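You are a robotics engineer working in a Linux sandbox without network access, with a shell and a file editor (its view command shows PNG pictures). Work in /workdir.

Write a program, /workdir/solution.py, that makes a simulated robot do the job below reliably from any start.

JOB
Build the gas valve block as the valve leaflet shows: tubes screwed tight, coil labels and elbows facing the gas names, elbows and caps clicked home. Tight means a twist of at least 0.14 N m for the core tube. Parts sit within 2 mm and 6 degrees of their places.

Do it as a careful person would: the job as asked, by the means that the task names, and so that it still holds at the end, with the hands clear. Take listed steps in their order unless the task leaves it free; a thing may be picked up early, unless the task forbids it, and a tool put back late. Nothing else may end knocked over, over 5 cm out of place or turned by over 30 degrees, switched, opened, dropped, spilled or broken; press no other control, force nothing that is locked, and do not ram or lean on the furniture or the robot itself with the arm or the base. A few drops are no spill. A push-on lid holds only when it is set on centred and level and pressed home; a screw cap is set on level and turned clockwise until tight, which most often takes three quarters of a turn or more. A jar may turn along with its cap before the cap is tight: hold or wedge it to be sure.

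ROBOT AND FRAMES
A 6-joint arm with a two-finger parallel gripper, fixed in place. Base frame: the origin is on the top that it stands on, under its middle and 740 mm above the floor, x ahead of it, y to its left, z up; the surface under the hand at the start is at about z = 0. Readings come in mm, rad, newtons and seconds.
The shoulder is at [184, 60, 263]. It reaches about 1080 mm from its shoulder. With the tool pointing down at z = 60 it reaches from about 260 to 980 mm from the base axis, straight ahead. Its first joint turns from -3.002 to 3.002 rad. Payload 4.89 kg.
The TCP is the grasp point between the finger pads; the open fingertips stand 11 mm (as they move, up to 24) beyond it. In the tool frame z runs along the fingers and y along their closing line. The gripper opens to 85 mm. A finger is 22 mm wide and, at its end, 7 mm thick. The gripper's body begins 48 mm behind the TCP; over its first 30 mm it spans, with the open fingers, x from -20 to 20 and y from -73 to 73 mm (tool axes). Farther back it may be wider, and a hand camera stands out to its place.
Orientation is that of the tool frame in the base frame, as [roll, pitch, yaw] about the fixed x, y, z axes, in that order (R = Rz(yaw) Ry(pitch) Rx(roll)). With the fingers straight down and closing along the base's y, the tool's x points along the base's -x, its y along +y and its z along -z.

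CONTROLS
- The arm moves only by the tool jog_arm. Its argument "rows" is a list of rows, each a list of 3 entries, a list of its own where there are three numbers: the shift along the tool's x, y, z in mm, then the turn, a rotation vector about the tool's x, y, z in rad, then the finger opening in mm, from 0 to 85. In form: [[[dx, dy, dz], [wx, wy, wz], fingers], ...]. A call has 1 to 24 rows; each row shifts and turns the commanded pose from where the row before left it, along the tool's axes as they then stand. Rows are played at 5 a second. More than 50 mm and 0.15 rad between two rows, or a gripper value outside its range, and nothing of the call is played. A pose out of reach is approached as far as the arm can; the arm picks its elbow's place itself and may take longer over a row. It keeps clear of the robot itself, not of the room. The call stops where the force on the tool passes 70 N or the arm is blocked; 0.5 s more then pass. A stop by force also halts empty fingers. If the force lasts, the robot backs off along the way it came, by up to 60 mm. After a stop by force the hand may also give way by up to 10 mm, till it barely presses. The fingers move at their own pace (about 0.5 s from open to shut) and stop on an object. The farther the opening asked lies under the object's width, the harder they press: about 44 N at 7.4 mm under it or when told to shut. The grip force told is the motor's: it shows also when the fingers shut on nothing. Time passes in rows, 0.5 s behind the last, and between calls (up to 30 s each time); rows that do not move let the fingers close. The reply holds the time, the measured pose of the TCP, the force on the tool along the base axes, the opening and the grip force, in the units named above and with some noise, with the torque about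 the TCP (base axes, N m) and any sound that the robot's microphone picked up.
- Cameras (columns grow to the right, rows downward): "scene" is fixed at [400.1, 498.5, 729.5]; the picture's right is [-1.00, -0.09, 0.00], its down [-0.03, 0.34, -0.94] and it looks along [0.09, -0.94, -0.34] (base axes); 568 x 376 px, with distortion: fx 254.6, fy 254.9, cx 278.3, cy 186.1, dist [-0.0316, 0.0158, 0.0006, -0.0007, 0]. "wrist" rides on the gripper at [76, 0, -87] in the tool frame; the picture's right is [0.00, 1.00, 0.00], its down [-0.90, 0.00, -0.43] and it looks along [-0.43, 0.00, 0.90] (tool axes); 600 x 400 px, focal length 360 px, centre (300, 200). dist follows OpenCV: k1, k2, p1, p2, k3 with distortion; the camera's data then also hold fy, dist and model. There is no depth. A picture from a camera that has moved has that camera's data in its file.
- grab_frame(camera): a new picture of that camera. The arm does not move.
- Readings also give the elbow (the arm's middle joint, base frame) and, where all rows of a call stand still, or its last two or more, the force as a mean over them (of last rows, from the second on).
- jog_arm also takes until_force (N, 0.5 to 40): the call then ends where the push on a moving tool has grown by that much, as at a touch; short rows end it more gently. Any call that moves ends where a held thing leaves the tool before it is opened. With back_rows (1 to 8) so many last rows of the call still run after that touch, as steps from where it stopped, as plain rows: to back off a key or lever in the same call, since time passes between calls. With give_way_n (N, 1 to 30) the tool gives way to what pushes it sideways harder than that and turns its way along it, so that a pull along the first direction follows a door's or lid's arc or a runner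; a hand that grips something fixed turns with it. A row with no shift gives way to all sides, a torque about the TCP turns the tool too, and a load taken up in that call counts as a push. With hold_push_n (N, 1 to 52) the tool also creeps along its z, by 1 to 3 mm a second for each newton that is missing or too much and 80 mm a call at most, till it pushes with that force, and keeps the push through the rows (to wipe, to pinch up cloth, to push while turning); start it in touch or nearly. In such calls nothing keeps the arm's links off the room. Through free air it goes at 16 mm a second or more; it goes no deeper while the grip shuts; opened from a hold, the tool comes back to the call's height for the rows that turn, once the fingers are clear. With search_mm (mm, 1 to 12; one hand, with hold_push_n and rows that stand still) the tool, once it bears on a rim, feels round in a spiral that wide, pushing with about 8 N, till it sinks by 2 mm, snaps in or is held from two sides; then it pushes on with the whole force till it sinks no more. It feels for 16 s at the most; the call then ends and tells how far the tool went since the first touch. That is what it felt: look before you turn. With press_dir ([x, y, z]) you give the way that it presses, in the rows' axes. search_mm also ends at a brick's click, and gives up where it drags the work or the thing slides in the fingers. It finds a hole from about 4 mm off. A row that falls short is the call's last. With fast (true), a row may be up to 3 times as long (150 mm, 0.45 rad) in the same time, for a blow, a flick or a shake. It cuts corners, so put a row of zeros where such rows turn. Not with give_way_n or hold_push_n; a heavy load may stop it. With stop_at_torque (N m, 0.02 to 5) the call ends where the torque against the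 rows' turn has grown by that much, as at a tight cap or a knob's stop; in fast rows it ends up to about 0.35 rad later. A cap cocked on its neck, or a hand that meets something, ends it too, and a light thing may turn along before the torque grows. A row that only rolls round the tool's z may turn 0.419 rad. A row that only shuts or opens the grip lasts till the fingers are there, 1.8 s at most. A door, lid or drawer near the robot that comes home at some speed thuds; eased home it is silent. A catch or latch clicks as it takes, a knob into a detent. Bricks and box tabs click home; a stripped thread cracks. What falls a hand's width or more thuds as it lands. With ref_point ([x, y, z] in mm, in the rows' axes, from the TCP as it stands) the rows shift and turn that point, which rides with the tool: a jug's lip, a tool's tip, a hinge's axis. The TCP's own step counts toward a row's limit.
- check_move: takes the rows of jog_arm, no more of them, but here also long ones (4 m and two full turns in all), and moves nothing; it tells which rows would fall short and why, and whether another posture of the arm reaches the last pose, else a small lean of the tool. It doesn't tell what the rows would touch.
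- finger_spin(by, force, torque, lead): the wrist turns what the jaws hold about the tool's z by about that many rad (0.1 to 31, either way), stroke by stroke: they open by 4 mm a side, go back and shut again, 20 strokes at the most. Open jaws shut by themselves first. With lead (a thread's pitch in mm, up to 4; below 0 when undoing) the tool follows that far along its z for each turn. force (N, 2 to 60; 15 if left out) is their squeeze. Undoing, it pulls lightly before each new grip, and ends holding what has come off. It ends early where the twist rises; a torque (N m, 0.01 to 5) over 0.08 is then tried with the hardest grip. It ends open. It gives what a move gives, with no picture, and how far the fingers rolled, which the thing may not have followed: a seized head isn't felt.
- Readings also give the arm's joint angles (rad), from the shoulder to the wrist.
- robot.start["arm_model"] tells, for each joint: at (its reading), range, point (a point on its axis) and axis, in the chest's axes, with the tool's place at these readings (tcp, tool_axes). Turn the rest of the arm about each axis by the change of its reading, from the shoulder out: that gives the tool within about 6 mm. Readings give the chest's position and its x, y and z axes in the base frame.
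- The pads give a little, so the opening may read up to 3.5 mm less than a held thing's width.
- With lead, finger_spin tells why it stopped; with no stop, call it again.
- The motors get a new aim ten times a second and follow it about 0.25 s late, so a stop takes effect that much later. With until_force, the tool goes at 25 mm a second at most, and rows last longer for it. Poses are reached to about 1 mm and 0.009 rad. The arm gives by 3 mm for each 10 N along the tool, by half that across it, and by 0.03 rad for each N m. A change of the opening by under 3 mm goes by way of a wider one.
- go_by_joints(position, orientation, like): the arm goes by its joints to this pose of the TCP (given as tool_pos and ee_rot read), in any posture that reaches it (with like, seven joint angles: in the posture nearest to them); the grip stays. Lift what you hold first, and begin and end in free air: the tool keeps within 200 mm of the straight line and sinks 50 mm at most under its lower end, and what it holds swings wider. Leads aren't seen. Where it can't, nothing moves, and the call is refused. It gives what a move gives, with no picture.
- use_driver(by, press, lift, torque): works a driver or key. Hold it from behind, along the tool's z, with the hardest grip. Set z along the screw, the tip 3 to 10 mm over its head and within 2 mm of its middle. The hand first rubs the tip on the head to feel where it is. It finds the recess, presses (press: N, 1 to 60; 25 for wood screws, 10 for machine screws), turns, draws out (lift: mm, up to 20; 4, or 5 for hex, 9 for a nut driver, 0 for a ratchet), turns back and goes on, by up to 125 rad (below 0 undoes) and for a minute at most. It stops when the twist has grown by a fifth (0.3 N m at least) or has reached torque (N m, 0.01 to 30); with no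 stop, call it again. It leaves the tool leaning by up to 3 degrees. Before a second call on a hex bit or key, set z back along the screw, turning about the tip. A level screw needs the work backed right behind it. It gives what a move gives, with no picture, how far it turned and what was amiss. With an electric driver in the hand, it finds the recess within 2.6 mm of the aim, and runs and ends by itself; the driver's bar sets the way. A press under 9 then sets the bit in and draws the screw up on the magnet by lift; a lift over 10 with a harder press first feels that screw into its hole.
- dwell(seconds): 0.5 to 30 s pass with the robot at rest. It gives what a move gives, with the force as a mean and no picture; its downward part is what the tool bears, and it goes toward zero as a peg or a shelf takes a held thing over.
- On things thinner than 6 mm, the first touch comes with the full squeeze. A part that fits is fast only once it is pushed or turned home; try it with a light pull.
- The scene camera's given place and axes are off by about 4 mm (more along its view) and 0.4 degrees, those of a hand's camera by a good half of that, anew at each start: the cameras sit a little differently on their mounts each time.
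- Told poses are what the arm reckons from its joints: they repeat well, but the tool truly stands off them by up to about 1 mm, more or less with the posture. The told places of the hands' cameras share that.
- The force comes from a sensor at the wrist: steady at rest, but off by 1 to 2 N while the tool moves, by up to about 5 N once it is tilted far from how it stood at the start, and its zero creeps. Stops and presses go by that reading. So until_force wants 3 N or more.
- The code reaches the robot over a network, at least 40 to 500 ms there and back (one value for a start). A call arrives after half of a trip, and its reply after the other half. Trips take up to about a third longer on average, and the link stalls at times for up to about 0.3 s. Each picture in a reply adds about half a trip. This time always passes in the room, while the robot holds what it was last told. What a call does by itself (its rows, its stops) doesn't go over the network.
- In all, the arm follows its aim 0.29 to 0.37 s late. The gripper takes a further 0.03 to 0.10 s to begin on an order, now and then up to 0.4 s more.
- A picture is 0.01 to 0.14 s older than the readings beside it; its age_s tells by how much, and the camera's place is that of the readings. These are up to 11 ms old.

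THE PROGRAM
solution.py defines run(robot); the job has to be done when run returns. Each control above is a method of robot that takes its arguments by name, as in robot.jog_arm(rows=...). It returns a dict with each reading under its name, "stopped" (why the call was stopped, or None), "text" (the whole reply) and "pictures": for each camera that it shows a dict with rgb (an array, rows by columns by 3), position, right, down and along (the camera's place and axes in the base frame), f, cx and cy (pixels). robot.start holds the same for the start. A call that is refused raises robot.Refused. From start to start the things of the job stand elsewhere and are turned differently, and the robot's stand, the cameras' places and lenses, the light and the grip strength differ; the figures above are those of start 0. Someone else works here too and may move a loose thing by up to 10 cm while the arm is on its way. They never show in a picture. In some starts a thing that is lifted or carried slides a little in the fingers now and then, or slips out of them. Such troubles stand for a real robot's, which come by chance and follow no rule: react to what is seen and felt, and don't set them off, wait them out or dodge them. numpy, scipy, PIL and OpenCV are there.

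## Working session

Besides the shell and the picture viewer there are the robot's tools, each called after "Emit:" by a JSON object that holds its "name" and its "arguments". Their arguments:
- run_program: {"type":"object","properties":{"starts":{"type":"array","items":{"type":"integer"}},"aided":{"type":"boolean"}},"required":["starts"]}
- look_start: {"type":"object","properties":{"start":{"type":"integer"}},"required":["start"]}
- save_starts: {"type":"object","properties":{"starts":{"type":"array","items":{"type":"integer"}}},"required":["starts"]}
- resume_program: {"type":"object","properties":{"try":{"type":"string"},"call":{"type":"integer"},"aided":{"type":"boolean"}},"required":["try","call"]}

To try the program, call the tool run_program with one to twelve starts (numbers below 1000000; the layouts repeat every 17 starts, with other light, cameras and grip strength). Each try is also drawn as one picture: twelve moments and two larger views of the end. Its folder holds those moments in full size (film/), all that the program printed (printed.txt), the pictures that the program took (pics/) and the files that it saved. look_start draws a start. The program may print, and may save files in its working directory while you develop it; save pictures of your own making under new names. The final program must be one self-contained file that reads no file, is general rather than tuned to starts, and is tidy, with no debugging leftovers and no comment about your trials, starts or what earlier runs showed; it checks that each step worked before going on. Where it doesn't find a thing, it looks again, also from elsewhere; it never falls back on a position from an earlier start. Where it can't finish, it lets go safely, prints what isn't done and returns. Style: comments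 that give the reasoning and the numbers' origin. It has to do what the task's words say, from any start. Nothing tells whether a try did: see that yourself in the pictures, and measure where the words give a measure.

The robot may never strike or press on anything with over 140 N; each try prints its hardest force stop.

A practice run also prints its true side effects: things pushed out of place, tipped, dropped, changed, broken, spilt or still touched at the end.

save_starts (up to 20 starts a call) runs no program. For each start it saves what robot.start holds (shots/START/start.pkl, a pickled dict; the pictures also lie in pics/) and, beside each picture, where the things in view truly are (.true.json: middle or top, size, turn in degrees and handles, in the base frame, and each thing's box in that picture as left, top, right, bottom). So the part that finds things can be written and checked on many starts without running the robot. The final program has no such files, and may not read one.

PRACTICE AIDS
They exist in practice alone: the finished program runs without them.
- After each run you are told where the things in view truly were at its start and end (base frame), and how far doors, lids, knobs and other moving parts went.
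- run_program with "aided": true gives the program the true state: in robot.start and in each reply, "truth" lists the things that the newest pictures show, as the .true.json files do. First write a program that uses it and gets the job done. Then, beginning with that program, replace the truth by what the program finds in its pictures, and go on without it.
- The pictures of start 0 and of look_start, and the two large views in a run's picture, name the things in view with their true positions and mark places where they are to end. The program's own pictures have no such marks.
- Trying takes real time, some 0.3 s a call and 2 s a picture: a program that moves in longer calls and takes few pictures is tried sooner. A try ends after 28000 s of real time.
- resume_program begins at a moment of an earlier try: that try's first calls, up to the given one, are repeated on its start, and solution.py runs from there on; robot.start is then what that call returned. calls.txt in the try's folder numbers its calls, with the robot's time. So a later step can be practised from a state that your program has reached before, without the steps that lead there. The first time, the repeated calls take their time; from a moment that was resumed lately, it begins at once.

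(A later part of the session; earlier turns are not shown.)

```bash
cd /workdir && cat src/s6*
```

```text
# ---------------------------------------------------------------------------------------------
# Keeping clear, and planning ways, views and grips
# ---------------------------------------------------------------------------------------------

FAR = 20.  # mm: gaps are not told apart beyond this


def segment_distance(points, a, b):
    along = np.clip((points - a) @ (b - a) / ((b - a) @ (b - a)), 0, 1)
    return np.linalg.norm(points - a - along[:, None] * (b - a), axis=1)


def own_gap(links, arm, radii, hand):
    """How far the robot stays from itself, beyond the distances at which check_move safely lets a move pass."""
    plate, mast, column = STAND.shape
    wrist, upper_arm, forearm = arm[24:], links[0][:2], links[2][:2]
    return min((mast.distance(arm) - radii).min() - 3, plate.distance(wrist).min() - 76,
               column.distance(wrist).min() - 72, column.distance(hand).min() - 36,
               segment_distance(wrist, *upper_arm).min() - 128, segment_distance(hand, *upper_arm).min() - 95,
               segment_distance(hand, *forearm).min() - 62)


def gaps(bodies, tool, opening, held=None, strict=True):
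    """How far arm, hand and held part stay from the end of the reach, the bench, the robot's foot and each body.

    None if the arm cannot take the pose, or, if strict, only without a margin."""
    q = joints_for(tool)
    if q is None or strict and not within(q, PLAN_RANGES):
        return None
    links = arm_at(q)[1]
    arm = np.vstack([a + np.outer(np.arange(8) / 7, b - a) for a, b, _ in links])
    radii = np.repeat([radius for _, _, radius in links], 8)
    hand, margins = hand_balls(int(np.ceil(opening)))
    hand = apply(tool, hand)
    if own_gap(links, arm, radii, hand[::5]) < (0 if strict else -12):
        return None
    load = apply(tool @ held.pose, surface_of(held.shape)) if held else np.zeros((0, 3))
    points, radii = np.vstack([hand, load, arm]), np.r_[margins, np.zeros(len(load)), radii]
    bottoms = points[:, 2] - radii
    low = bottoms < 105 + FAR
    low_points, low_radii = points[low], radii[low]
    found = [min(FAR, (UPPER_ARM + FOREARM) * (1 - np.cos(q[2] / 2))), min(FAR, bottoms.min()),
             STAND.gap(points[:-len(arm)], radii[:-len(arm)], FAR)]
    for body in bodies:
        if body.hull.high[2] > 105:
            found.append(body.gap(points, radii, FAR))
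        else:
            near = low.any() and body.hull.distance(body.local(tool[:3, 3])) < 300
            found.append(body.gap(low_points, low_radii, FAR) if near else FAR)
    return np.array(found)


def clearance(bodies, tool, opening, held=None, strict=True):
    found = gaps(bodies, tool, opening, held, strict)
    return -np.inf if found is None else found.min()


def crowding(bodies, stages):
    """A cost that grows as the stages (tool, opening, held) come close to anything; infinite under 1 mm."""
    least = FAR
    for stage in stages:
        found = gaps(bodies, *stage)
        if found is None or found.min() < 1:
            return np.inf
        least = np.minimum(least, found)
    return (4 / least - 4 / FAR).sum()


def line(start, goal, step=45., turn=.14):
    """Poses along the straight way, close enough together for the rows of jog_arm."""
    whole = turn_between(start, goal)
    count = int(np.ceil(max(1, apart(start, goal) / step, np.linalg.norm(whole) / turn)))
    return [pose(start[:3, :3] @ Rotation.from_rotvec(whole * share).as_matrix(),
                 start[:3, 3] + (goal - start)[:3, 3] * share) for share in np.arange(1, count + 1) / count]


def joint_path(stops):
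    """Poses that join the stops by even turns of the joints, three to a row; None if one is out of reach."""
    joints = [joints_for(stop) for stop in stops]
    if any(q is None for q in joints):
        return None
    path = []
    for a, b in zip(joints, joints[1:]):
        probe = [arm_at(a + (b - a) * k / 8)[0] for k in range(9)]
        rows = 8 * max(max(apart(u, v) / 46, np.linalg.norm(turn_between(u, v)) / .138) for u, v in zip(probe, probe[1:]))
        count = 3 * int(np.ceil(rows))
        path += [arm_at(a + (b - a) * (k + 1) / count)[0] for k in range(count)]
    return path


def lifted(tool, height, righted):
    """The pose raised to a height and with a share of its lean taken out; nearer in or farther out if need be."""
    ahead, outward = tool[:3, 2], unit((tool[:3, 3] - SHOULDER) * [1, 1, 0])
    righting = Rotation.from_rotvec(righted * np.radians(tilt(-ahead)) * unit(cross(UP, ahead)))
    raised = pose(righting.as_matrix() @ tool[:3, :3], (*tool[:2, 3], max(height, tool[2, 3])))
    options = (shift(*-pull * outward) @ raised for pull in (0, 60, 120, 200, 300, -60, -120))
    return next((option for option in options if clearance([], option, 40) > 15), tool)


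def detour(start, goal, free, seed):
    """Stops that join two poses by free turns of the joints, found by growing random trees from both."""
    ends, random = [joints_for(start), joints_for(goal)], np.random.default_rng(seed)
    trees = [[[end]] for end in ends]

    def advance(a, b):
        """The last free posture on the way from a to b, in steps of about 20 mm at the hand."""
        steps = np.linspace(a, b, 2 + int(np.abs(b - a) @ [40, 40, 25, 15, 12, 8]))[1:]
        return [a, *itertools.takewhile(lambda q: free(arm_at(q)[0]), steps)][-1]

    def grow(tree, toward):
        branch = min(tree, key=lambda branch: np.linalg.norm(branch[-1] - toward))
        tree.append(branch + [advance(branch[-1], toward)])
        return tree[-1][-1]

    for k in range(500 * all(end is not None for end in ends)):
        near, far = trees[k % 2], trees[1 - k % 2]
        toward = near[random.integers(len(near))][-1] + random.normal(0, [.15, .2, .25, .4, .4, .6])
        reached = grow(near, toward.clip(*PLAN_RANGES))
        if np.allclose(grow(far, reached), reached):
            rest, stops = trees[0][-1][1:] + trees[1][-1][::-1], [ends[0]]
            while rest:
                skipped = next((i for i in range(len(rest) - 1, 0, -1) if np.allclose(advance(stops[-1], rest[i]), rest[i])), 0)
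                stops, rest = stops + [rest[skipped]], rest[skipped + 1:]
            return [arm_at(q)[0] for q in stops]
    return None


def routes(bodies, start, goal, opening, held=None):
    """Clear ways between two poses, the lowest first: a part that slips out then falls least."""
    ends = [(end, clearance(bodies, end, opening, held, False)) for end in (start, goal)]

    def free(tool):
        """The arm lags and cuts corners, so it gets 15 mm of room, less only close to a tight end."""
        room = min(15, *(max(gap - 1.5, -3) + .06 * apart(tool, end) for end, gap in ends))
        return clearance(bodies, tool, opening, held, min(apart(tool, start), apart(tool, goal)) > 80) >= room

    # With a leaning hand the camera may meet the forearm as the wrist rolls; with an upright one it does not.
    for style in [None, *itertools.product((110, 150, 210, 330, 450), (0, 1))]:
        path = joint_path([start, *(lifted(end, *style) for end in (start, goal) if style), goal])
        if path is not None and all(map(free, path[2::3] + path[::3] + path[1::3])):
            yield path[2::3] or [goal]
    for stops in itertools.takewhile(bool, (detour(start, goal, free, seed) for seed in range(3))):
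        yield joint_path(stops)[2::3]


def views(world, target, distance, azimuth, slant, start):
    """Tool poses that show a point about as asked (azimuth in the block's frame), the best first."""
    frame, now, options = pose(world.block.pose[:3, :3], target), joints_for(start), []
    for turn, lean, roll in itertools.product((0, 25, -25, 55, -55, 90, -90, 135, -135, 180),
                                              {slant, 0, 12, 25, 40, 55}, (0, 45, -45, 90, -90, 180)):
        tool = frame @ view_pose((0, 0, 0), distance, azimuth + turn, lean, roll)
        q = joints_for(tool)
        if q is not None:
            # Looking straight down, it matters only that the picture's long side lies along the bench.
            askew = abs(turn) / 30 + abs(roll) / 90 if slant else abs(np.sin(np.radians(turn + roll))) / 2
            options.append((askew + abs(lean - slant) / 12 + (0 if now is None else .3 * np.abs(q - now).max()), tool))
    for _, tool in sorted(options, key=lambda option: option[0]):
        if world.in_sight(target, (tool @ CAMERA)[:3, 3]) and clearance(world.bodies(), tool, 85) >= FAR:
            yield tool


def faces(left, right, low, high):
    """Points at which both pads can bear, in the plane between them."""
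    return np.array([(x, 0, z) for x in np.arange(left, right + .1, 2) for z in np.arange(low, high + .1, 1.)])


def holds_on(kind):
    """Where a part can be pinched: a frame whose y is the closing line, the width, the bearing points and a cost."""
    if kind is PLUNGER:
        return [(pose(), 11.9, faces(0, 0, 2, 38), 0)]
    if kind is TUBE:
        return [(pose(), 17, faces(0, 0, 19, 50), 0), (pose(), 28.1, faces(0, 0, 7, 18), 0)]
    if kind is CAP:
        return [(pose(), 22.2, faces(0, 0, 0, 11), 0)]
    if kind is COIL:
        ends = faces(-14, 14, -16, 16)
        return [(spin(2, 90), 32, faces(-16, 16, 2, 32), 0), (shift(y=1.5), 39, faces(-10, 10, 6, 28), 1),
                (shift(z=17) @ spin(0, 90), 34, ends[np.linalg.norm(ends, axis=1) > 10], 1)]
    end = faces(-6, 6, -6, 6)
    return [(spin(2, 90), 16, faces(-7, 7, -9, 7), 0), (shift(y=-8.25), 32.5, end[np.linalg.norm(end, axis=1) < 7.3], 1),
            (shift(z=-7.5) @ spin(0, 90), 31, end[np.linalg.norm(end, axis=1) < 4.1], 2)]


@lru_cache(None)
def grips_on(kind, skew):
    """All grips on a part with the pads so many degrees askew, as arrays: the tool's pose in the part's frame,
    the width, a cost, a number shared by grips that differ only by a shift, and the fingertips' corners."""
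    rows = []
    for group, ((frame, width, bearing, extra), angle) in enumerate(itertools.product(holds_on(kind), range(0, 360, 15))):
        axes = frame @ spin(1, angle)
        bearing, skin = bearing @ spin(1, angle)[:3, :3], apply(inverse(axes), surface_of(kind.shape, 2.))
        wider, middle = skin[np.abs(skin[:, 1]) > width / 2 + .4], skin.mean(0)
        for x in np.arange(-40, 41, 2.):
            inside, blocking = bearing[np.abs(bearing[:, 0] - x) < 10], wider[np.abs(wider[:, 0] - x) < PAD_HALF + 2]
            for depth in np.arange(inside[:, 2].min() + 3, inside[:, 2].max() + 6, 1.5) if len(inside) else ():
                pinched = inside[(inside[:, 2] < depth - .5) & (inside[:, 2] > depth - 34)]
                # Only friction keeps the part from turning between the pads, so the spread of the points counts.
                spread = np.sqrt(pinched.var(0).sum()) if len(pinched) else 0
                if spread < 2 or (blocking[:, 2] < depth + 2).any():
                    continue
                centre, overlap = pinched.mean(0), depth - pinched[:, 2].min()
                cost = extra + 10 / spread + (5 / overlap) ** 2 + .15 * abs(centre[0] - x) + .03 * np.linalg.norm(centre - middle)
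                for flip in (0,) if kind.is_round else (0, 1):
                    tool = axes @ shift(x, 0, depth) @ spin(0, skew) @ shift(z=-fingertip(width)) @ spin(2, 180 * flip)
                    rows.append((tool, width, cost, 2 * group + flip))
    tools, widths, costs, groups = map(np.array, zip(*rows))
    corners = np.stack([np.c_[np.full(len(rows), x), side * (widths / 2 + out), fingertip(widths), np.ones(len(rows))]
                        for x in (-PAD_HALF, PAD_HALF) for side in (-1, 1) for out in (0, 12)], 1)
    return tools, widths, costs, groups, corners @ tools.transpose(0, 2, 1)


# Where a part is to go: the poses that would do, the level under the fingers, and how far above its place it
# first meets what it goes into.
Target = namedtuple('Target', 'poses floor entry')
# A way to take a part there: the tool at the pick, the part's pose in the tool's frame and its width, the opening
# before, the shifts of the way out, and the tool at the target.
Move = namedtuple('Move', 'cost pick held width opening way_out place')
HOVER = 60.  # mm back from a pick, where the part is in the middle of the picture
LET_GO = 8.  # mm that the fingers open to release


def turned_copies(kind, at):
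    return [at @ spin(2, angle) for angle in range(0, 360, 15)] if kind.is_round else [at]


def ways_out(tool):
    """Straight up; or, from under the robot's plate, a little up, out sideways and then up."""
    yield [shift(z=30), shift(z=55)]
    for far in (20, 45, 70):
        aside = shift(*-far * unit(tool[:3, 2] * [1, 1, 0]))
        yield [shift(z=14), shift(z=14) @ aside, shift(z=55) @ aside]


def pick_option(world, part, tool, width):
    """The cost of this pick, the opening for it and the way out with the part."""
    others, held = world.bodies(part), Part(part.kind, inverse(tool) @ part.pose)
    cost, opening = min((extra + crowding(others, [(tool, width)] + [(tool @ shift(z=-back), width + spare)
                                                                     for back in (0, 14, 30, 45, HOVER)]), width + spare)
                        for spare, extra in ((16, 0), (8, 1.5)))
    if cost < np.inf and clearance([part], tool, opening) > 1:
        for way in ways_out(tool):
            stages = [step @ tool for step in way]
            if (clearance(others, stages[0], width) > 1
                    and all(clearance([], stage, width, held) > 3 for a, b in zip(stages, stages[1:]) for stage in line(a, b, 12))
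                    and all(clearance(others, stage, width, held) > 2 for stage in stages[1:])):
                return cost, opening, way
    return np.inf, None, None


def place_cost(bodies, tool, width, entry):
    return crowding(bodies, [(tool, width + LET_GO), *((shift(z=up) @ tool, width) for up in (0, entry / 2, entry + 15)),
                             *((tool @ shift(z=-back), width + LET_GO) for back in (20, 40, HOVER))])


def plan_moves(world, part, target, start, skew=0, twist=0):
    """Ways to take a part to the target in one grip, the best first; twist turns the grips about the vertical."""
    tools, widths, costs, groups, corners = grips_on(part.kind, skew)
    twisted = shift(*part.middle) @ spin(2, twist) @ shift(*-part.middle) @ part.pose
    sides = [turned_copies(part.kind, twisted), target.poses]
    floors = [max(min(world.floors(part.middle)), apply(part.pose, part.kind.skin)[:, 2].min()), target.floor]
    # The lean and the room under the fingertips, for every turn of every grip, give a quick lower bound of its cost.
    ups = [np.array(poses)[:, 2] for poses in sides]
    leans = [np.degrees(np.arccos(np.clip(-up[:, :3] @ tools[:, :3, 2].T, -1, 1))) for up in ups]
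    rooms = [np.where(lean < 70, (corners @ up.T).min(1).T - floor, 0) for up, lean, floor in zip(ups, leans, floors)]
    v, k = np.nonzero((rooms[0] > 1.3) & (rooms[1] > 1.3).any(0))
    tips = (corners[k] @ np.array(sides[0])[v].transpose(0, 2, 1))[..., :3]
    for body in world.around(part.middle, part, 35):
        rooms[0][v, k] = np.minimum(rooms[0][v, k], body.distance(tips).min(1))
    leans = [(lean / 32) ** 2 for lean in leans]
    bounds = [np.where(room > 1.3, lean + 4 / room.clip(1, FAR) - 4 / FAR, np.inf) for lean, room in zip(leans, rooms)]
    least = costs + bounds[0].min(0) + bounds[1].min(0)
    # Of grips that differ only by a shift, the best and two that reach less deep are enough.
    chosen, depths = [], {}
    for k in np.argsort(least)[:np.isfinite(least).sum()]:
        depth, before = tools[k, :3, 3] @ tools[k, :3, 2], depths.setdefault(groups[k], [])
        if len(before) < 3 and all(depth < other - 1.4 for other in before):
            before.append(depth)
            chosen.append(k)
    moves, now, others = [], joints_for(start), world.bodies(part)

    def best(side, k, near, rate_tool):
        """The cheapest turn of a grip at the pick or at the target, with a small cost for turning the wrist."""
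        options = [(v, joints_for(sides[side][v] @ tools[k])) for v in np.nonzero(np.isfinite(bounds[side][:, k]))[0]]
        options = [(0 if near is None else .2 * abs(q[5] - near[5]), v) for v, q in options if q is not None]
        found = (np.inf, None)
        for turning, v in sorted(options):
            if bounds[side][v, k] + turning < found[0] - .2:
                cost, *details = rate_tool(sides[side][v] @ tools[k])
                found = min(found, (cost + leans[side][v, k] + turning, v, *details), key=lambda option: option[0])
        return found

    for k in chosen:
        if len(moves) > 2 and least[k] > moves[0].cost - .5:
            break
        pick_cost, v, *details = best(0, k, now, lambda tool: pick_option(world, part, tool, widths[k]))
        if pick_cost < np.inf:
            tool = sides[0][v] @ tools[k]
            cost, v = best(1, k, joints_for(tool), lambda at: (place_cost(others, at, widths[k], target.entry),))
            if cost < np.inf:
                moves.append(Move(costs[k] + pick_cost + cost, tool, inverse(tool) @ twisted, widths[k], *details,
                                  sides[1][v] @ tools[k]))
                moves.sort(key=lambda move: move.cost)
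    return moves


# For each kind: how far back from the block's middle it goes, its height there, the level under the
# fingers, and the height at which it first meets what it goes into.
SEATS = {PLUNGER: (BORE_Y, 27, BLOCK_TOP, 43), TUBE: (BORE_Y, 40, BLOCK_TOP, 67), COIL: (BORE_Y, 55, 61, 97),
         CAP: (BORE_Y, 89.5, 89, 97), **{kind: (PORT_Y, 53, BLOCK_TOP, 66) for kind in ELBOWS.values()}}
PERCH = 3.  # mm above its seat at which an elbow is let go if it is not to click yet


def seat_for(world, kind, station):
    y, z, floor, meets = SEATS[kind]
    return Target(turned_copies(kind, world.block.pose @ shift(STATIONS[station], y, z)), floor, meets - z)


def is_in(part, target):
    """Whether the part is in the target's hole or on its pin, however deep and however turned."""
    x, y, z = (inverse(target.poses[0]) @ part.pose)[:3, 3]
    return np.hypot(x, y) < 3 and z < target.entry - 3 and tilt(part.pose[:3, 2]) < 8


def sits_right(part, seat):
    """Whether the part needs no more than to be screwed or clicked home; 4 degrees leave 2 for the error of sight."""
    return (is_in(part, seat) and (part.pose - seat.poses[0])[2, 3] < 4
            and (part.kind.is_round or np.linalg.norm(turn_between(part.pose, seat.poses[0])) < np.radians(4)))


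def swivel(world, part, tool, goal, width):
    """The tool's way that eases a part and turns it in its hole to the goal's yaw; None if that is not clear."""
    eased, grip = part.pose @ shift(z=0 if part.kind is COIL else 2), inverse(part.pose) @ tool
    yaw = np.degrees(turn_between(part.pose, goal)[2])
    path = [eased @ spin(2, angle) @ grip for angle in np.linspace(0, yaw, 2 + int(abs(yaw) / 6))]
    return path if all(clearance(world.bodies(part), stage, width) > 2 for stage in path) else None


def direct_moves(world, part, seat, start):
    """The moves that take a part to its seat. One that is in it already is better turned than taken out."""
    moves = plan_moves(world, part, seat, start)
    if is_in(part, seat):
        moves = [move if swivel(world, part, move.pick, seat.poses[0], move.width) else move._replace(cost=move.cost + 5)
                 for move in moves]
    return sorted(moves, key=lambda move: move.cost)


def by_the_port(world, part, seat, start):
    """An elbow that cannot go straight home is stood in its port, turned as need be, and gripped anew."""
    turns, found = [seat.poses[0] @ shift(z=PERCH) @ spin(2, yaw) for yaw in range(0, 360, 15)], []
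    turns = [at for at in turns if not any(Part(part.kind, at).overlaps(other) for other in world.fitted)]
    lying = part.pose
    while turns and len(found) < 4:
        moves = plan_moves(world, part, Target(turns, seat.floor, seat.entry - PERCH), start)
        if not moves:
            break
        part.pose = moves[0].place @ moves[0].held
        turns = [at for at in turns if not np.allclose(at, part.pose, atol=.01)]
        found += [(moves[0].cost + then.cost, moves[0], Target([part.pose], seat.floor, seat.entry - PERCH))
                  for then in direct_moves(world, part, seat, moves[0].place)[:1]]
        part.pose = lying
    return [(move, target) for _, move, target in sorted(found, key=lambda entry: entry[0])]


def free_spot(world):
    """A place on the bench in front of the block with room around it, about 560 mm from the robot's axis,
    where the hand can lean every way."""
    points = apply(world.block.pose, [(x, y, 0) for x in range(-400, 401, 20) for y in range(-300, -119, 20)])
    room = np.min([body.distance(points + 3 * UP) for body in world.bodies()], 0)
    return points[np.argmax(np.minimum(room, 130) - .15 * np.abs(np.hypot(*points.T[:2]) - 560))]


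def handy(world, part, at):
    """Whether there is room for the lean, 60 percent of the part's, with which it would be picked from this pose."""
    x, y, _ = at[:3, 2]
    tool = shift(*at[:2, 3], 35) @ spin(2, np.degrees(np.arctan2(y, x))) @ spin(1, 180 + .6 * min(90, tilt(at[:3, 2])))
    return clearance(world.bodies(part), tool, 40) > 8


def on_the_bench(world, part, start):
    """Moves that set a part down in the open, as near to upright as one grip can turn it. Nothing has
    to fit there, so in the last resort the pads may meet the part askew."""
    spot = shift(*free_spot(world))
    for askew, rest in itertools.product(((0, 0), (-10, 0), (10, 0), (0, -20), (0, 20)),
                                         sorted(part.kind.rests, key=lambda rest: -rest[2, 2])):
        poses = [at for yaw in range(0, 360, 30) if handy(world, part, at := spot @ spin(2, yaw) @ rest)]
        if poses and tilt(rest[:3, 2]) < tilt(part.pose[:3, 2]) + 30:
            target = Target(poses, 0., 0.)
            yield from ((move, target) for move in plan_moves(world, part, target, start, *askew)[:2])


def plans(world, kind, seat, start):
    """What could be done next to fill a seat, as (part, move, target), the best first."""
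    parts = sorted((part for part in world.loose if part.kind is kind), key=lambda part: apart(part.pose, seat.poses[0]))
    # One that has fallen on the block would be in the way of the others.
    parts = [part for part in parts if is_in(part, seat)] or [part for part in parts if world.on_block(part)] or parts
    options = []
    for part in parts:
        options += [(part, move, seat) for move in direct_moves(world, part, seat, start)[:3]]
        if options and options[-1][1].cost < 4:
            break
    yield from sorted(options, key=lambda option: option[1].cost)
    for part in parts:
        if kind in ELBOWS.values():
            yield from ((part, *option) for option in by_the_port(world, part, seat, start))
        yield from ((part, *option) for option in on_the_bench(world, part, start))
    # Then a neighbour that may be in the fingers' way is set aside.
    for other in world.loose:
        if other.kind is not kind and any(np.linalg.norm(other.middle - part.middle) < 70 for part in parts):
            yield from ((other, *option) for option in on_the_bench(world, other, start))
    # In the last resort the fingers may brush the leaflet's edge, which gives way by a centimetre without harm.
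    brushed = copy(world)
    brushed.leaflet = Body((Tent(-200, 200),), world.leaflet.pose @ shift(y=10))
    for part in parts:
        yield from ((part, *option) for option in on_the_bench(brushed, part, start))
```

```bash
cd /workdir && cat src/s7*; sed -n 1,200p src/s8*
```

```text
# ---------------------------------------------------------------------------------------------
# Moving the arm
# ---------------------------------------------------------------------------------------------

class Mishap(Exception):
    """A step did not go as planned."""


MOST_ROWS = 24
TOUCH = 6.  # N: clear of the force reading's error while moving, and too little to shift a part in the fingers


class Arm:
    def __init__(self, robot):
        self.robot, self.reading = robot, robot.start
        self.aim, self.opening = self.tool, 85.
        self.held, self.held_width, self.clicked = None, 0., False

    @property
    def tool(self):
        return pose(Rotation.from_euler('xyz', self.reading['ee_rot']).as_matrix(), self.reading['tool_pos'])

    @property
    def width(self):
        return max(0., self.reading['width'])

    def rows(self, poses):
        return [[apply(inverse(a), b[:3, 3]).tolist(), turn_between(a, b).tolist(), float(self.opening)]
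                for a, b in zip([self.aim, *poses], poses)]

    def call(self, control, **arguments):
        """Runs one of the robot's controls and returns why it stopped, if it did."""
        try:
            self.reading = control(**arguments)
        except self.robot.Refused as refusal:
            raise Mishap(f'a move was refused: {refusal}')
        self.aim, heard = self.tool, str(self.reading.get('heard'))
        if 'snap' in heard or 'pop' in heard:
            self.clicked = heard.rfind('snap') > heard.rfind('pop')
        if self.held and (self.width < self.held_width - 5 or 'left the tool' in str(self.reading['stopped'])):
            self.held = None
            raise Mishap('the part slipped out')
        return self.reading['stopped']

    def follow(self, poses, **options):
        """Plays the poses as rows and returns why it stopped, if it did."""
        for first in range(0, len(poses), MOST_ROWS):
            some = poses[first:first + MOST_ROWS]
            stopped = self.call(self.robot.jog_arm, rows=self.rows(some), **options)
            if stopped:
                return stopped
            self.aim = some[-1]
        return None

    def move(self, poses, **options):
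        stopped = self.follow(poses, **options)
        if stopped:
            raise Mishap(f'a move was stopped: {stopped}')

    def slide(self, goal, step=20., force=TOUCH):
        """Goes straight to a pose, or till it touches something, and returns how far short it ends."""
        self.follow(line(self.aim, goal, step, .05), until_force=force)
        return apart(self.tool, goal)

    def settle_at(self, goal):
        """Ends a move in free air. Stops leave the commanded pose a little off the one kept here, so the
        last step is reckoned from the measured pose."""
        self.aim = self.tool
        self.move(line(self.aim, goal, 20.) + [goal] * 2)

    def fingers(self, opening):
        self.opening = opening
        self.move([self.aim] * 2)

    def can_follow(self, poses):
        some = poses[::-int(np.ceil(len(poses) / MOST_ROWS))][::-1]
        try:
            return 'would fall short' not in self.robot.check_move(rows=self.rows(some))
        except self.robot.Refused:
            return False

    def travel(self, bodies, goal, opening=None):
        """Goes round the bodies to a pose, with the narrower of the old and the new opening on the way."""
        width = self.width if self.held else min(self.opening, opening)
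        for path in itertools.islice(routes(bodies, self.aim, goal, width, self.held), 8):
            if self.can_follow(path):
                self.opening = 0. if self.held else width
                self.move(path)
                self.opening = 0. if self.held else opening
                self.settle_at(goal)
                return True
        return False

    def feel(self):
        """Feels round for the hole, pressing straight down."""
        self.follow([self.aim] * 3, hold_push_n=10, search_mm=3, press_dir=(-self.tool[2, :3]).tolist())
        self.aim = self.tool

    def press(self, force):
        """Presses down till it clicks or bears this force; the arm gives by up to 0.3 mm a newton."""
        self.slide(shift(z=-4 - .3 * force) @ self.aim, 1.5, force)

    def back_off(self, distance=HOVER):
        self.slide(self.aim @ shift(z=-distance), force=15)
# ---------------------------------------------------------------------------------------------
# The job
# ---------------------------------------------------------------------------------------------

# The leaflet's steps, each as (kind, station).
STAGES = [[(kind or ELBOWS[station], station) for station in STATIONS] for kind in (PLUNGER, TUBE, None, COIL, CAP)]
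COVERED_BY = {PLUNGER: TUBE, TUBE: COIL}
CLICKS = (CAP, *ELBOWS.values())
# From 370 mm a picture spans 600 x 400 mm, so these points (block's frame) show each place about twice or more.
SURVEY = [(x, 110) for x in range(-450, 451, 180)] + [(x, -160) for x in range(450, -451, -180)]
WIDE = (5, 4, 3, 3, 2, 2, 1.5, 1.5)  # reaches (px) of a fit that may start some millimetres off
TWIST = .22  # N m: well over the 0.14 asked, for the wrist's reading is noisy
PITCH, THREAD = 1.5, 3.  # mm that a tube sinks in one turn, and till it is tight
TRIES = 12


class Job:
    def __init__(self, robot):
        self.robot, self.arm, self.world = robot, Arm(robot), None
        self.wood, self.correction = None, np.zeros(6)
        self.done = {}

    # --- looking ---

    def frame(self, camera='wrist'):
        return self.robot.grab_frame(camera=camera)['pictures'][camera]

    def look(self):
        return Look(self.frame(), self.arm.tool, self.arm.width, self.wood, self.correction)

    def travel(self, goal, opening=None):
        if not self.arm.travel(self.world.bodies(), goal, opening):
            raise Mishap('there is no clear way')

    def view(self, point, distance, azimuths, slant):
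        """Looks at a point of the block's frame from those of the azimuths to which the camera can get."""
        looks = []
        for azimuth in azimuths:
            options = views(self.world, apply(self.world.block.pose, point), distance, azimuth, slant, self.arm.aim)
            if any(self.arm.travel(self.world.bodies(), tool, 85.) for tool in itertools.islice(options, 5)):
                looks.append(self.look())
        return looks

    def find_block(self):
        """Spots the block from afar and measures it from five sides, which also calibrates the hand camera."""
        start = self.arm.aim
        # 360 mm is well over the leaflets. If the arm hides the block, it draws in and swings aside.
        drawn_in = lifted(shift(*-.25 * start[:2, 3]) @ start, 450, 0)
        for lookout in (lifted(start, 360, 0), drawn_in, spin(2, 30) @ drawn_in, spin(2, -30) @ drawn_in):
            self.arm.move(line(self.arm.aim, lookout) + [lookout] * 2)
            for camera in ('scene', 'wrist'):
                clarity, block = spot_block([Picture(self.frame(camera))])
                if clarity < .1:
                    continue
                self.world = World(block)
                looks = self.view((0, 0, BLOCK_TOP), 240, (-90, 0, -45, -135, 180), 25)
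                if len(looks) < 3:
                    continue
                block, correction, share = calibrate(spot_block(looks[:2])[1], looks, self.correction)
                if share > .75:
                    self.world, self.correction = World(block), correction
                    self.wood = np.median([look.wood for look in looks], 0)
                    return looks
        raise Mishap('the valve block was not found')

    def survey(self, distance=370, slant=0):
        return [look for x, y in SURVEY for look in self.view((x, y, 0), distance, [-90], slant)]

    def get_to_know(self):
        looks = self.find_block()
        overview = self.survey()
        block, self.correction, _ = calibrate(self.world.block.pose, looks + overview, self.correction)
        self.world.move_block(block)
        self.world.map_bench(overview)
        for kind in STOCK:
            for part in self.world.lying(kind, overview):
                self.world.loose += [part] * self.world.is_new(part)
        self.hunt(overview)

    def blind_spots(self, looks):
        """More looks at the places that fewer than two of these show, such as under the robot's plate."""
        more, world = [], self.world
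        foot = world.block.local(np.zeros(3))
        for x, y in itertools.product(range(-480, 481, 60), range(-300, 241, 60)):
            point = apply(world.block.pose, (x, y, 20))
            if (len(world.showing(point, looks + more)) < 2
                    and not any(body.holds(point[None])[0] for body in (STAND, world.leaflet, world.clutter))):
                more += self.view((x, y, 20), 300, [np.degrees(np.arctan2(y - foot[1], x - foot[0]))], 40)
        return more

    def hunt(self, looks, surveyed=True):
        """Searches the looks, and then looks farther and farther, till all the parts are accounted for."""
        world = self.world
        for more in (list, *[self.survey] * (not surveyed), lambda: self.blind_spots(looks), lambda: self.survey(300, 25)):
            if not any(map(world.lacking, STOCK)):
                return
            fresh = more()
            world.recheck(fresh, world.loose)
            looks += fresh
            for find, kind in itertools.product((world.lying, world.fallen), STOCK):
                if world.lacking(kind):
                    world.blank_known(looks)
                    for part in find(kind, looks)[:world.lacking(kind) + 2]:
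                        looks += self.confirm(part) if world.is_new(part) else []
        self.look_into_bores()

    def confirm(self, part):
        """Looks at what seems to be a part from close by, and takes it as one if that bears it out."""
        world = self.world
        looks = self.view(world.block.local(part.middle), 220, (-90, 30, 150), 30)
        shown = world.showing(part.middle, looks)
        if len(shown) > 1:
            part = world.best_twin(world.settle(part.kind, part.pose, shown), shown)
        if part.plausible and world.is_new(part):
            world.loose.append(part)
        return looks

    def front_view(self):
        return self.view((0, 0, 60), 240, (-115, -65), 40)

    def look_into_bores(self):
        """A plunger that is nowhere else may have dropped into a bore, where it can be too faint for a search."""
        world = self.world
        looks = self.front_view() if world.lacking(PLUNGER) else []
        for station in STATIONS:
            part = Part(PLUNGER, seat_for(world, PLUNGER, station).poses[0])
            if looks and world.is_new(part) and self.sight_seated(part, looks):
                world.loose.append(part)

    def sight_block(self, looks, held=()):
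        """Refits the block from close by, which takes out the arm's error in this posture."""
        world = self.world
        others = [*world.around(world.block.pose[:3, 3], world.block, 150), *held]
        at = fit(BLOCK_MARKS, world.block.pose, looks, LEVEL, others, WIDE)
        if not any(matched(BLOCK_MARKS, at, look, others) > .5 for look in looks):
            raise Mishap('the block is not where it was')
        world.move_block(at)

    def follow_block(self):
        """Makes sure of the block, which may have been moved."""
        world, before = self.world, self.world.block.pose
        looks = self.view((0, 0, BLOCK_TOP), 330, (-90, -45), 12)
        with suppress(Mishap):
            return self.sight_block(looks)
        if looks:
            world.move_block(fit(BLOCK_MARKS, spot_block(looks)[1], looks, reaches=(8, 6, *WIDE)))
            try:
                self.sight_block(looks)
            except Mishap:
                world.move_block(before)

    def sight_held(self, look, gripped, doubtful):
        """Refits the part in the fingers from its pose as gripped, and returns it in the base frame.

        One view tells a slide along the fingers only poorly from a shift across them, so a slide or
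        a swing is believed only if it is plain to see, or if the part has failed to go in."""
        kind, tool = gripped.kind, self.arm.tool
        x, y, z = np.c_[tool[:3, :3].T, np.zeros((3, 3))]

        def refit(drop, *motions):
            at = shift(z=-drop) @ tool @ gripped.pose
            return rated(kind, fit(kind.shape, at, [look], np.array(motions), (), WIDE), [look])

        seen = refit(0, x, y)
        slid = max((refit(drop, x, y, z, np.roll(y, 3)) for drop in (0, 4, 8, 12)), key=lambda part: part.score)
        if slid.plausible and (slid.score > seen.score if doubtful else seen.edges < .45 and slid.score > 1.5 * seen.score):
            seen = slid
        self.arm.held = Part(kind, inverse(tool) @ seen.pose) if seen.edges > .35 else gripped
        return Part(kind, tool @ self.arm.held.pose)

    def sight_seated(self, part, looks):
        """Refits the height of a part in its hole, and from two looks also its yaw; False if it is not seen there."""
        kind, others = part.kind, self.world.around(part.middle, part)
        if kind is PLUNGER:
            # Steel on the grey block can show as little as a fifth of its edges, too few to fit to;
            # an empty bore shows under a tenth of them.
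            return rated(kind, part.pose, looks, others).edges > .15
        motions = FREE[[2, 5] if len(looks) > 1 and not kind.is_round else [2]]
        seen = rated(kind, fit(part.shape, part.pose, looks, motions, others, WIDE), looks, others)
        if seen.edges < .4 or seen.colour < .3:
            return False
        part.pose = upright_or_not(kind, seen.pose, looks)
        return True

    # --- handling ---

    def pick(self, part, move):
        """Grips the part and returns the tool's pose there."""
        arm, world = self.arm, self.world
        grip = inverse(part.pose) @ move.pick
        self.travel(move.pick @ shift(z=-HOVER), move.opening)
        look = self.look()
        if world.on_block(part):
            self.sight_block([look])
        if world.recheck([look], [part]):
            raise Mishap('the part is not where it was')
        tool = part.pose @ grip
        if np.linalg.norm(turn_between(tool, move.pick)) > .25 or joints_for(tool) is None:
            raise Mishap('the part lies otherwise than it seemed')
        arm.settle_at(tool @ shift(z=-HOVER))
```

```bash
cd /workdir && sed -n 200,440p src/s8*; cat dev/trace.py dev/build.py
```

```text
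        arm.settle_at(tool @ shift(z=-HOVER))
        if arm.slide(tool) > 2.5:
            raise Mishap('the fingers met something')
        arm.fingers(0.)
        # The pads give by up to 3.5 mm; a part pinched askew reads wider.
        if not -3.5 < arm.width - move.width < 4:
            arm.fingers(move.opening)
            raise Mishap('the part is not between the fingers')
        # The pads centre and square the part; the rest of the arm's error stays in the grip.
        error = np.r_[apply(inverse(arm.tool), tool[:3, 3]), turn_between(arm.tool, tool)] * [1, 0, 1, 0, 1, 0]
        arm.held = Part(part.kind, nudged(pose(), error) @ move.held)
        arm.held_width, arm.clicked = arm.width, part.clicked
        world.loose.remove(part)
        return tool

    def insert(self, at, entry):
        """Takes the held part to a pose in the block, given in the block's frame."""
        arm, world, gripped = self.arm, self.world, self.arm.held

        def goal(up):
            return shift(z=up) @ world.block.pose @ at @ inverse(arm.held.pose)

        def height():
            return (arm.tool - goal(0))[2, 3]

        self.travel(goal(entry + 15))
        for attempt in range(3):
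            look = self.look()
            self.sight_block([look], [self.sight_held(look, gripped, attempt == 1)])
            arm.slide(goal(entry + 5), 4.)
            if height() < entry + 7:
                arm.settle_at(goal(entry + 5))
                arm.slide(goal(0), 2.5)
                # A touch well above the hole's rim is something else, and is not to be rubbed on.
                if 2.5 < height() < entry + 3:
                    arm.feel()
                if height() < max(3, entry / 4):
                    return
            arm.move(line(arm.aim, shift(z=entry + 15 - height()) @ arm.aim, 10.))
            arm.settle_at(goal(entry + 15))
        raise Mishap('the part does not go in')

    def set_down(self, way):
        """Sets the held part down along these poses."""
        self.travel(way[0])
        for tool in way[1:]:
            self.arm.slide(tool, 4.)

    def let_go(self):
        """Opens, backs off and returns the part as it should now stand."""
        arm = self.arm
        part = Part(arm.held.kind, arm.tool @ arm.held.pose)
        part.clicked, arm.held = arm.clicked, None
        self.world.loose.append(part)
        arm.fingers(arm.width + LET_GO)
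        arm.back_off()
        return part

    def carry(self, part, move, target, home):
        """Takes a part to the target, which is its seat if home, and checks that it stands there."""
        arm, world = self.arm, self.world
        at = move.place @ move.held
        in_block = inverse(world.block.pose) @ at
        tool = self.pick(part, move)
        way = [step @ tool for step in move.way_out]
        try:
            turning = is_in(part, target) and swivel(world, part, tool, at, move.width)
            if turning:
                arm.move(turning)
                arm.slide(shift(z=(at - arm.aim @ arm.held.pose)[2, 3]) @ arm.aim, 2.5)
            else:
                arm.move([stage for a, b in zip([arm.aim, *way], way) for stage in line(a, b, 10.)])
                if target.entry:
                    self.insert(in_block, target.entry)
                else:
                    self.set_down([shift(z=up) @ at @ inverse(arm.held.pose) for up in (25, 0)])
            if home and part.kind in CLICKS and not arm.clicked:
                arm.press(24)
        except Mishap:
            if arm.held:
                self.set_down(way[::-1] + [tool])
                self.let_go()
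            raise
        part = self.let_go()
        if target.entry:
            part.pose = world.block.pose @ in_block
            there = self.sight_seated(part, [self.look()])
        else:
            there = not world.recheck([self.look()], [part])
        if not there:
            raise Mishap('the part does not stand where it was put')

    def over(self, part, height, opening):
        """Goes over a part in the block with the fingers straight down; returns the pose that has the
        fingertips at a height in the part's frame."""
        def at_yaw(yaw):
            return shift(*part.pose[:3, 3]) @ spin(2, yaw) @ shift(z=height + fingertip(opening)) @ spin(0, 180)

        def cost(yaw):
            crowded = crowding(self.world.bodies(part), [(shift(z=up) @ at_yaw(yaw), opening) for up in (0, HOVER)])
            return crowded + .2 * abs(joints_for(at_yaw(yaw))[5]) if crowded < np.inf else crowded

        yaw = min(range(0, 360, 15), key=cost)
        if cost(yaw) == np.inf:
            raise Mishap('the part cannot be reached from above')
        self.travel(shift(z=HOVER) @ at_yaw(yaw), opening)
        self.sight_block([self.look()])
        self.arm.settle_at(shift(z=HOVER) @ at_yaw(yaw))
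        return at_yaw(yaw)

    def screw_tight(self, tube, seat):
        """Turns the tube by its nut; that takes about 23 rad of the fingers' roll."""
        arm = self.arm
        to_go = np.clip(THREAD + (tube.pose - seat.poses[0])[2, 3], 0, THREAD)
        tube.pose = seat.poses[0] @ shift(z=to_go - THREAD)
        grip = self.over(tube, 10.5, 38)
        if arm.slide(grip) > 2.5:
            raise Mishap('the fingers met something')
        stops = (arm.call(self.robot.finger_spin, by=12, lead=PITCH, torque=TWIST, force=20) for _ in range(4))
        twisted = 'twist' in next(filter(None, stops), '')
        sunk = (grip - arm.tool)[2, 3]
        if twisted and sunk < to_go - 2:
            # A twist that comes too soon means that the tube is cocked, so it is eased for another try.
            arm.call(self.robot.finger_spin, by=-4, lead=-PITCH, force=40)
            twisted = False
        arm.fingers(38.)
        arm.back_off()
        if not twisted:
            raise Mishap('the tube does not get tight')
        tube.pose = tube.pose @ shift(z=-to_go)

    def click_home(self, part):
        """Presses on the part's top with the shut fingertips, twice as hard as a click takes."""
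        arm = self.arm
        top = self.over(part, part.hull.high[2], 0)
        arm.slide(shift(z=4) @ top)
        arm.press(30)
        missed = abs((arm.tool - top)[2, 3]) > 3.5
        arm.back_off()
        if missed:
            raise Mishap('the part could not be pressed home')
        part.clicked = True

    # --- the steps ---

    def fill(self, kind, station):
        """Fits a part of this kind at the station, trying other ways as things go wrong."""
        world, failures = self.world, 0
        for _ in range(TRIES):
            seat = seat_for(world, kind, station)
            part = next((part for part in world.loose if part.kind is kind and sits_right(part, seat)), None)
            try:
                if part is None:
                    options = list(itertools.islice(plans(world, kind, seat, self.arm.aim), 1 + failures // 2))
                    if not options:
                        raise Mishap('no such part is in reach')
                    part, move, target = options[-1]
                    self.carry(part, move, target, target is seat)
                    continue
                if kind is TUBE:
                    self.screw_tight(part, seat)
                elif kind in CLICKS and not part.clicked:
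                    self.click_home(part)
                world.loose.remove(part)
                world.fitted.append(part)
                self.done[kind, station] = part
                return
            except Mishap as mishap:
                print(f'{kind.name}, {station} station: {mishap}')
                failures += 1
                self.recover()
        raise Mishap(f'the {kind.name} of the {station} station could not be fitted')

    def come_free(self):
        """Sets down what the hand may still hold, and draws it back."""
        arm = self.arm
        if arm.held:
            arm.slide(shift(z=-arm.aim[2, 3]) @ arm.aim, 4.)
            self.let_go()
        elif self.world and clearance(self.world.bodies(), arm.aim, arm.width) < FAR:
            arm.back_off()

    def recover(self):
        """Looks anew at the block and at the place where something went wrong."""
        x, y, _ = self.world.block.local(self.arm.aim[:3, 3])
        with suppress(Mishap):
            self.come_free()
            looks = self.view((x, y, max(self.world.floors(self.arm.aim[:3, 3])) + 10), 300, (-90, -10, -170), 25)
            self.follow_block()
            self.world.recheck(looks, self.world.loose)
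            self.hunt(looks, surveyed=False)

    def inspect(self):
        """Looks at the fitted parts from the front. Those that are amiss count as loose again."""
        world, looks = self.world, self.front_view()
        try:
            self.sight_block(looks)
        except Mishap:
            return self.follow_block()
        for (kind, station), part in list(self.done.items()):
            seat = seat_for(world, kind, station)
            if (COVERED_BY.get(kind), station) not in self.done and not (
                    self.sight_seated(part, looks) and sits_right(part, seat)
                    and (kind is not TUBE or (part.pose - seat.poses[0])[2, 3] < -THREAD / 2)):
                print(f'{kind.name}, {station} station: it does not sit right')
                del self.done[kind, station]
                world.fitted.remove(part)
                world.loose.append(part)

    def build(self):
        self.get_to_know()
        steps = []
        for stage in STAGES:
            steps += stage
            for _ in range(4):
                for step in steps:
                    if step not in self.done:
                        self.fill(*step)
                self.inspect()
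                if len(self.done) == len(steps):
                    break
            else:
                raise Mishap('a part cannot be made to sit right')


def run(robot):
    job = Job(robot)
    try:
        job.build()
    except Mishap as mishap:
        print(f'Stopped: {mishap}.')
        with suppress(Mishap):
            job.come_free()
    left = [f'{kind.name} ({station})' for stage in STAGES for kind, station in stage if (kind, station) not in job.done]
    print('Not done: ' + ', '.join(left) if left else 'The valve block is built.')
# ---- dev only: tracing ----
import pickle, traceback, time, sys, os
np.set_printoptions(precision=1, suppress=True, linewidth=200, legacy='1.25')
_LOG = open('log.txt', 'w', buffering=1)
_S = {'n': 0, 'depth': 0, 'job': None, 'truth': [], 'pics': 0}
def log(*a): print('  ' * _S['depth'] + ' '.join(map(str, a)), file=_LOG)
_NAME = {'coil': 'valve coil', 'plunger': 'valve plunger', 'cap': 'coil cap', 'core tube': 'core tube', **{c + ' elbow': c + ' hose elbow' for c in STATIONS}}
def _b(p):
    w = _S['job'].world if _S['job'] else None
    return (w.block.local(np.array(p, float)) if w else np.array(p, float)).round(1)
def _err(kind, at):
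    c = [x for x in _S['truth'] or [] if x['name'] == _NAME[kind.name]]
    if not c: return ''
    m = Part(kind, at).middle
    x = min(c, key=lambda x: np.linalg.norm(m - x['centre']))
    yaw = (np.degrees(np.arctan2(at[1, 0], at[0, 0])) - x['yaw'] + 180) % 360 - 180
    return f"[err {m - x['centre']} tilt {tilt(at[:3, 2]):.0f}/{x['tilt']}" + ('' if kind.is_round else f' yaw {yaw:.0f}') + ']'
def _d(v):
    if isinstance(v, Part): return f'<{v.kind.name} {_b(v.pose[:3, 3])} t{tilt(v.pose[:3, 2]):.0f}>'
    if isinstance(v, Kind): return v.name
    if isinstance(v, Move): return f'<move c{v.cost:.1f} w{v.width:.0f} o{v.opening:.0f} lean {tilt(-v.pick[:3, 2]):.0f}/{tilt(-v.place[:3, 2]):.0f}>'
    if isinstance(v, Target): return f'<target {_b(v.poses[0][:3, 3])}>'
    if isinstance(v, np.ndarray): return str(_b(v[:3, 3])) if v.shape == (4, 4) else str(v)
    if isinstance(v, (list, tuple)): return f'[{len(v)}]' if len(v) > 3 or any(not np.isscalar(u) for u in v) else str(v)
    if isinstance(v, (Look, Picture)): return 'look'
    if isinstance(v, float): return f'{v:.1f}'
    return str(v)[:40]
class _Proxy:
    def __init__(s, robot): s._r = robot; s.start = robot.start; s.Refused = robot.Refused
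    def __getattr__(s, name):
        f = getattr(s._r, name)
        def call(**kw):
            _S['n'] += 1
            try: r = f(**kw)
            except s.Refused as e:
                log(f"#{_S['n']} {name} REFUSED {e}"); raise
            if name == 'grab_frame':
                _S['truth'] = r.get('truth'); job = _S['job']
                p = dict(r['pictures'][kw['camera']]); p.update(tool=job.arm.tool, width=job.arm.width, truth=r.get('truth'), n=_S['n'],
                    held=job.arm.held and (job.arm.held.kind.name, job.arm.held.pose), wood=job.wood, correction=job.correction,
                    block=job.world and job.world.block.pose,
                    parts=job.world and [(q.kind.name, q.pose, q in job.world.fitted) for q in job.world.loose + job.world.fitted])
                os.makedirs('fr', exist_ok=True); pickle.dump(p, open(f"fr/{_S['n']:04d}.pkl", 'wb'))
                log(f"#{_S['n']} grab {kw['camera']}")
            elif name == 'check_move':
                if 'would fall short' in r: log(f"#{_S['n']} check SHORT", r['text'][:150])
            else:
                o = {k: v for k, v in kw.items() if k != 'rows'}
                log(f"#{_S['n']} t{r['t']:.0f} {name[:3]} {len(kw.get('rows', []))} {o or ''} -> {_b(r['tool_pos'])} F{np.array(r['force'])} w{r['width']}", str(r['stopped'] or '').split(';')[0].replace('the force on the tool changed by as much as was asked', 'FORCE'), r.get('heard') or '')
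            return r
        return call
def _trace(cls, name):
    f = getattr(cls, name)
    def g(self, *a, **k):
        log(f'> {name}', *map(_d, a), *[f'{n}={_d(v)}' for n, v in k.items()]); _S['depth'] += 1
        try:
            r = f(self, *a, **k)
            if r is not None and name not in ('view', 'survey'): log('=', _d(r), _err(r.kind, r.pose) if isinstance(r, Part) else '')
            return r
        except Mishap as e:
            log('! MISHAP', e); raise
        finally: _S['depth'] -= 1
    setattr(cls, name, g)
for _n, _f in list(vars(Job).items()):
    if callable(_f) and _n not in ('__init__', 'frame', 'look', 'travel', 'view'): _trace(Job, _n)
_init = Job.__init__
def _ji(s, robot): _S['job'] = s; _init(s, robot)
Job.__init__ = _ji
_settle = World.settle
def _recheck_wrap(f):
    def g(self, looks, parts, *a, **k):
        parts = list(parts); before = [p.pose for p in parts]; seen = {}
        def st(self, kind, at, looks, but=None):
            r = _settle(self, kind, at, looks, but); seen[id(but)] = r; return r
        World.settle = st
        try: r = f(self, looks, parts, *a, **k)
        finally: World.settle = _settle
        for p, b in zip(parts, before):
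            q = seen.get(id(p))
            if q and (len(parts) < 6 or p not in self.loose): log('recheck', _d(q), f'moved {apart(b, q.pose):.1f} e{q.edges:.2f} c{q.colour:.2f}', _err(q.kind, q.pose), '' if p in self.loose else 'GONE')
        return r
    return g
World.recheck = _recheck_wrap(World.recheck)
def _fm_wrap(f):
    def g(self, kind, looks):
        t = time.process_time(); r = f(self, kind, looks)
        log(f.__name__, kind.name, len(looks), f'cpu {time.process_time() - t:.0f}:', *[f'{_d(q)} e{q.edges:.2f} c{q.colour:.2f} {_err(q.kind, q.pose) if self.fitted or len(looks) != 12 else ""}' for q in r[:4]])
        return r
    return g
World.lying, World.fallen = _fm_wrap(World.lying), _fm_wrap(World.fallen)
_confirm = Job.confirm
def _cf(self, part):
    n = len(self.world.loose); r = _confirm(self, part); q = self.world.loose[-1]
    log('CONFIRMED' if len(self.world.loose) > n else 'REJECTED', *([_d(q), f'e{q.edges:.2f} c{q.colour:.2f}', _err(q.kind, q.pose)] if len(self.world.loose) > n else []))
    return r
Job.confirm = _cf
_rate = rate
def rate(kind, at, looks, *a, **k):
    r = _rate(kind, at, looks, *a, **k)
    if any(sys._getframe(k).f_code.co_name.startswith('sight') for k in (1, 2, 3)): log('rate', kind.name, _b(at[:3, 3]), f'{r[0][0]:.0f} e{r[1][0]:.2f} c{r[2][0]:.2f}', _err(kind, at))
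    return r
_matched = matched
def matched(shape, at, look, *a, **k):
    r = _matched(shape, at, look, *a, **k)
    if any(sys._getframe(k).f_code.co_name.startswith('sight') for k in (1, 2)): log('matched', f'{r:.2f}', _b(at[:3, 3]))
    return r
_print = print
_run = run
def run(robot):
    try: _run(_Proxy(robot))
    except Exception:
        s = traceback.format_exc(); log(s); _print(s[-600:])
    _print('calls', _S['n'], 'cpu', round(time.process_time()))
import sys,glob,os
def source(extra=()):
    return '\n\n'.join(open(f).read().rstrip('\n')+'\n' for f in sorted(glob.glob('/workdir/src/s*.py'))+list(extra))
def load(g,extra=()):
    open('/workdir/dev/_all.py','w').write(source(extra))
    exec(compile(source(extra),'/workdir/dev/_all.py','exec'),g)
if __name__=='__main__':
    open('/workdir/solution.py','w').write(source(sys.argv[1:]))
```

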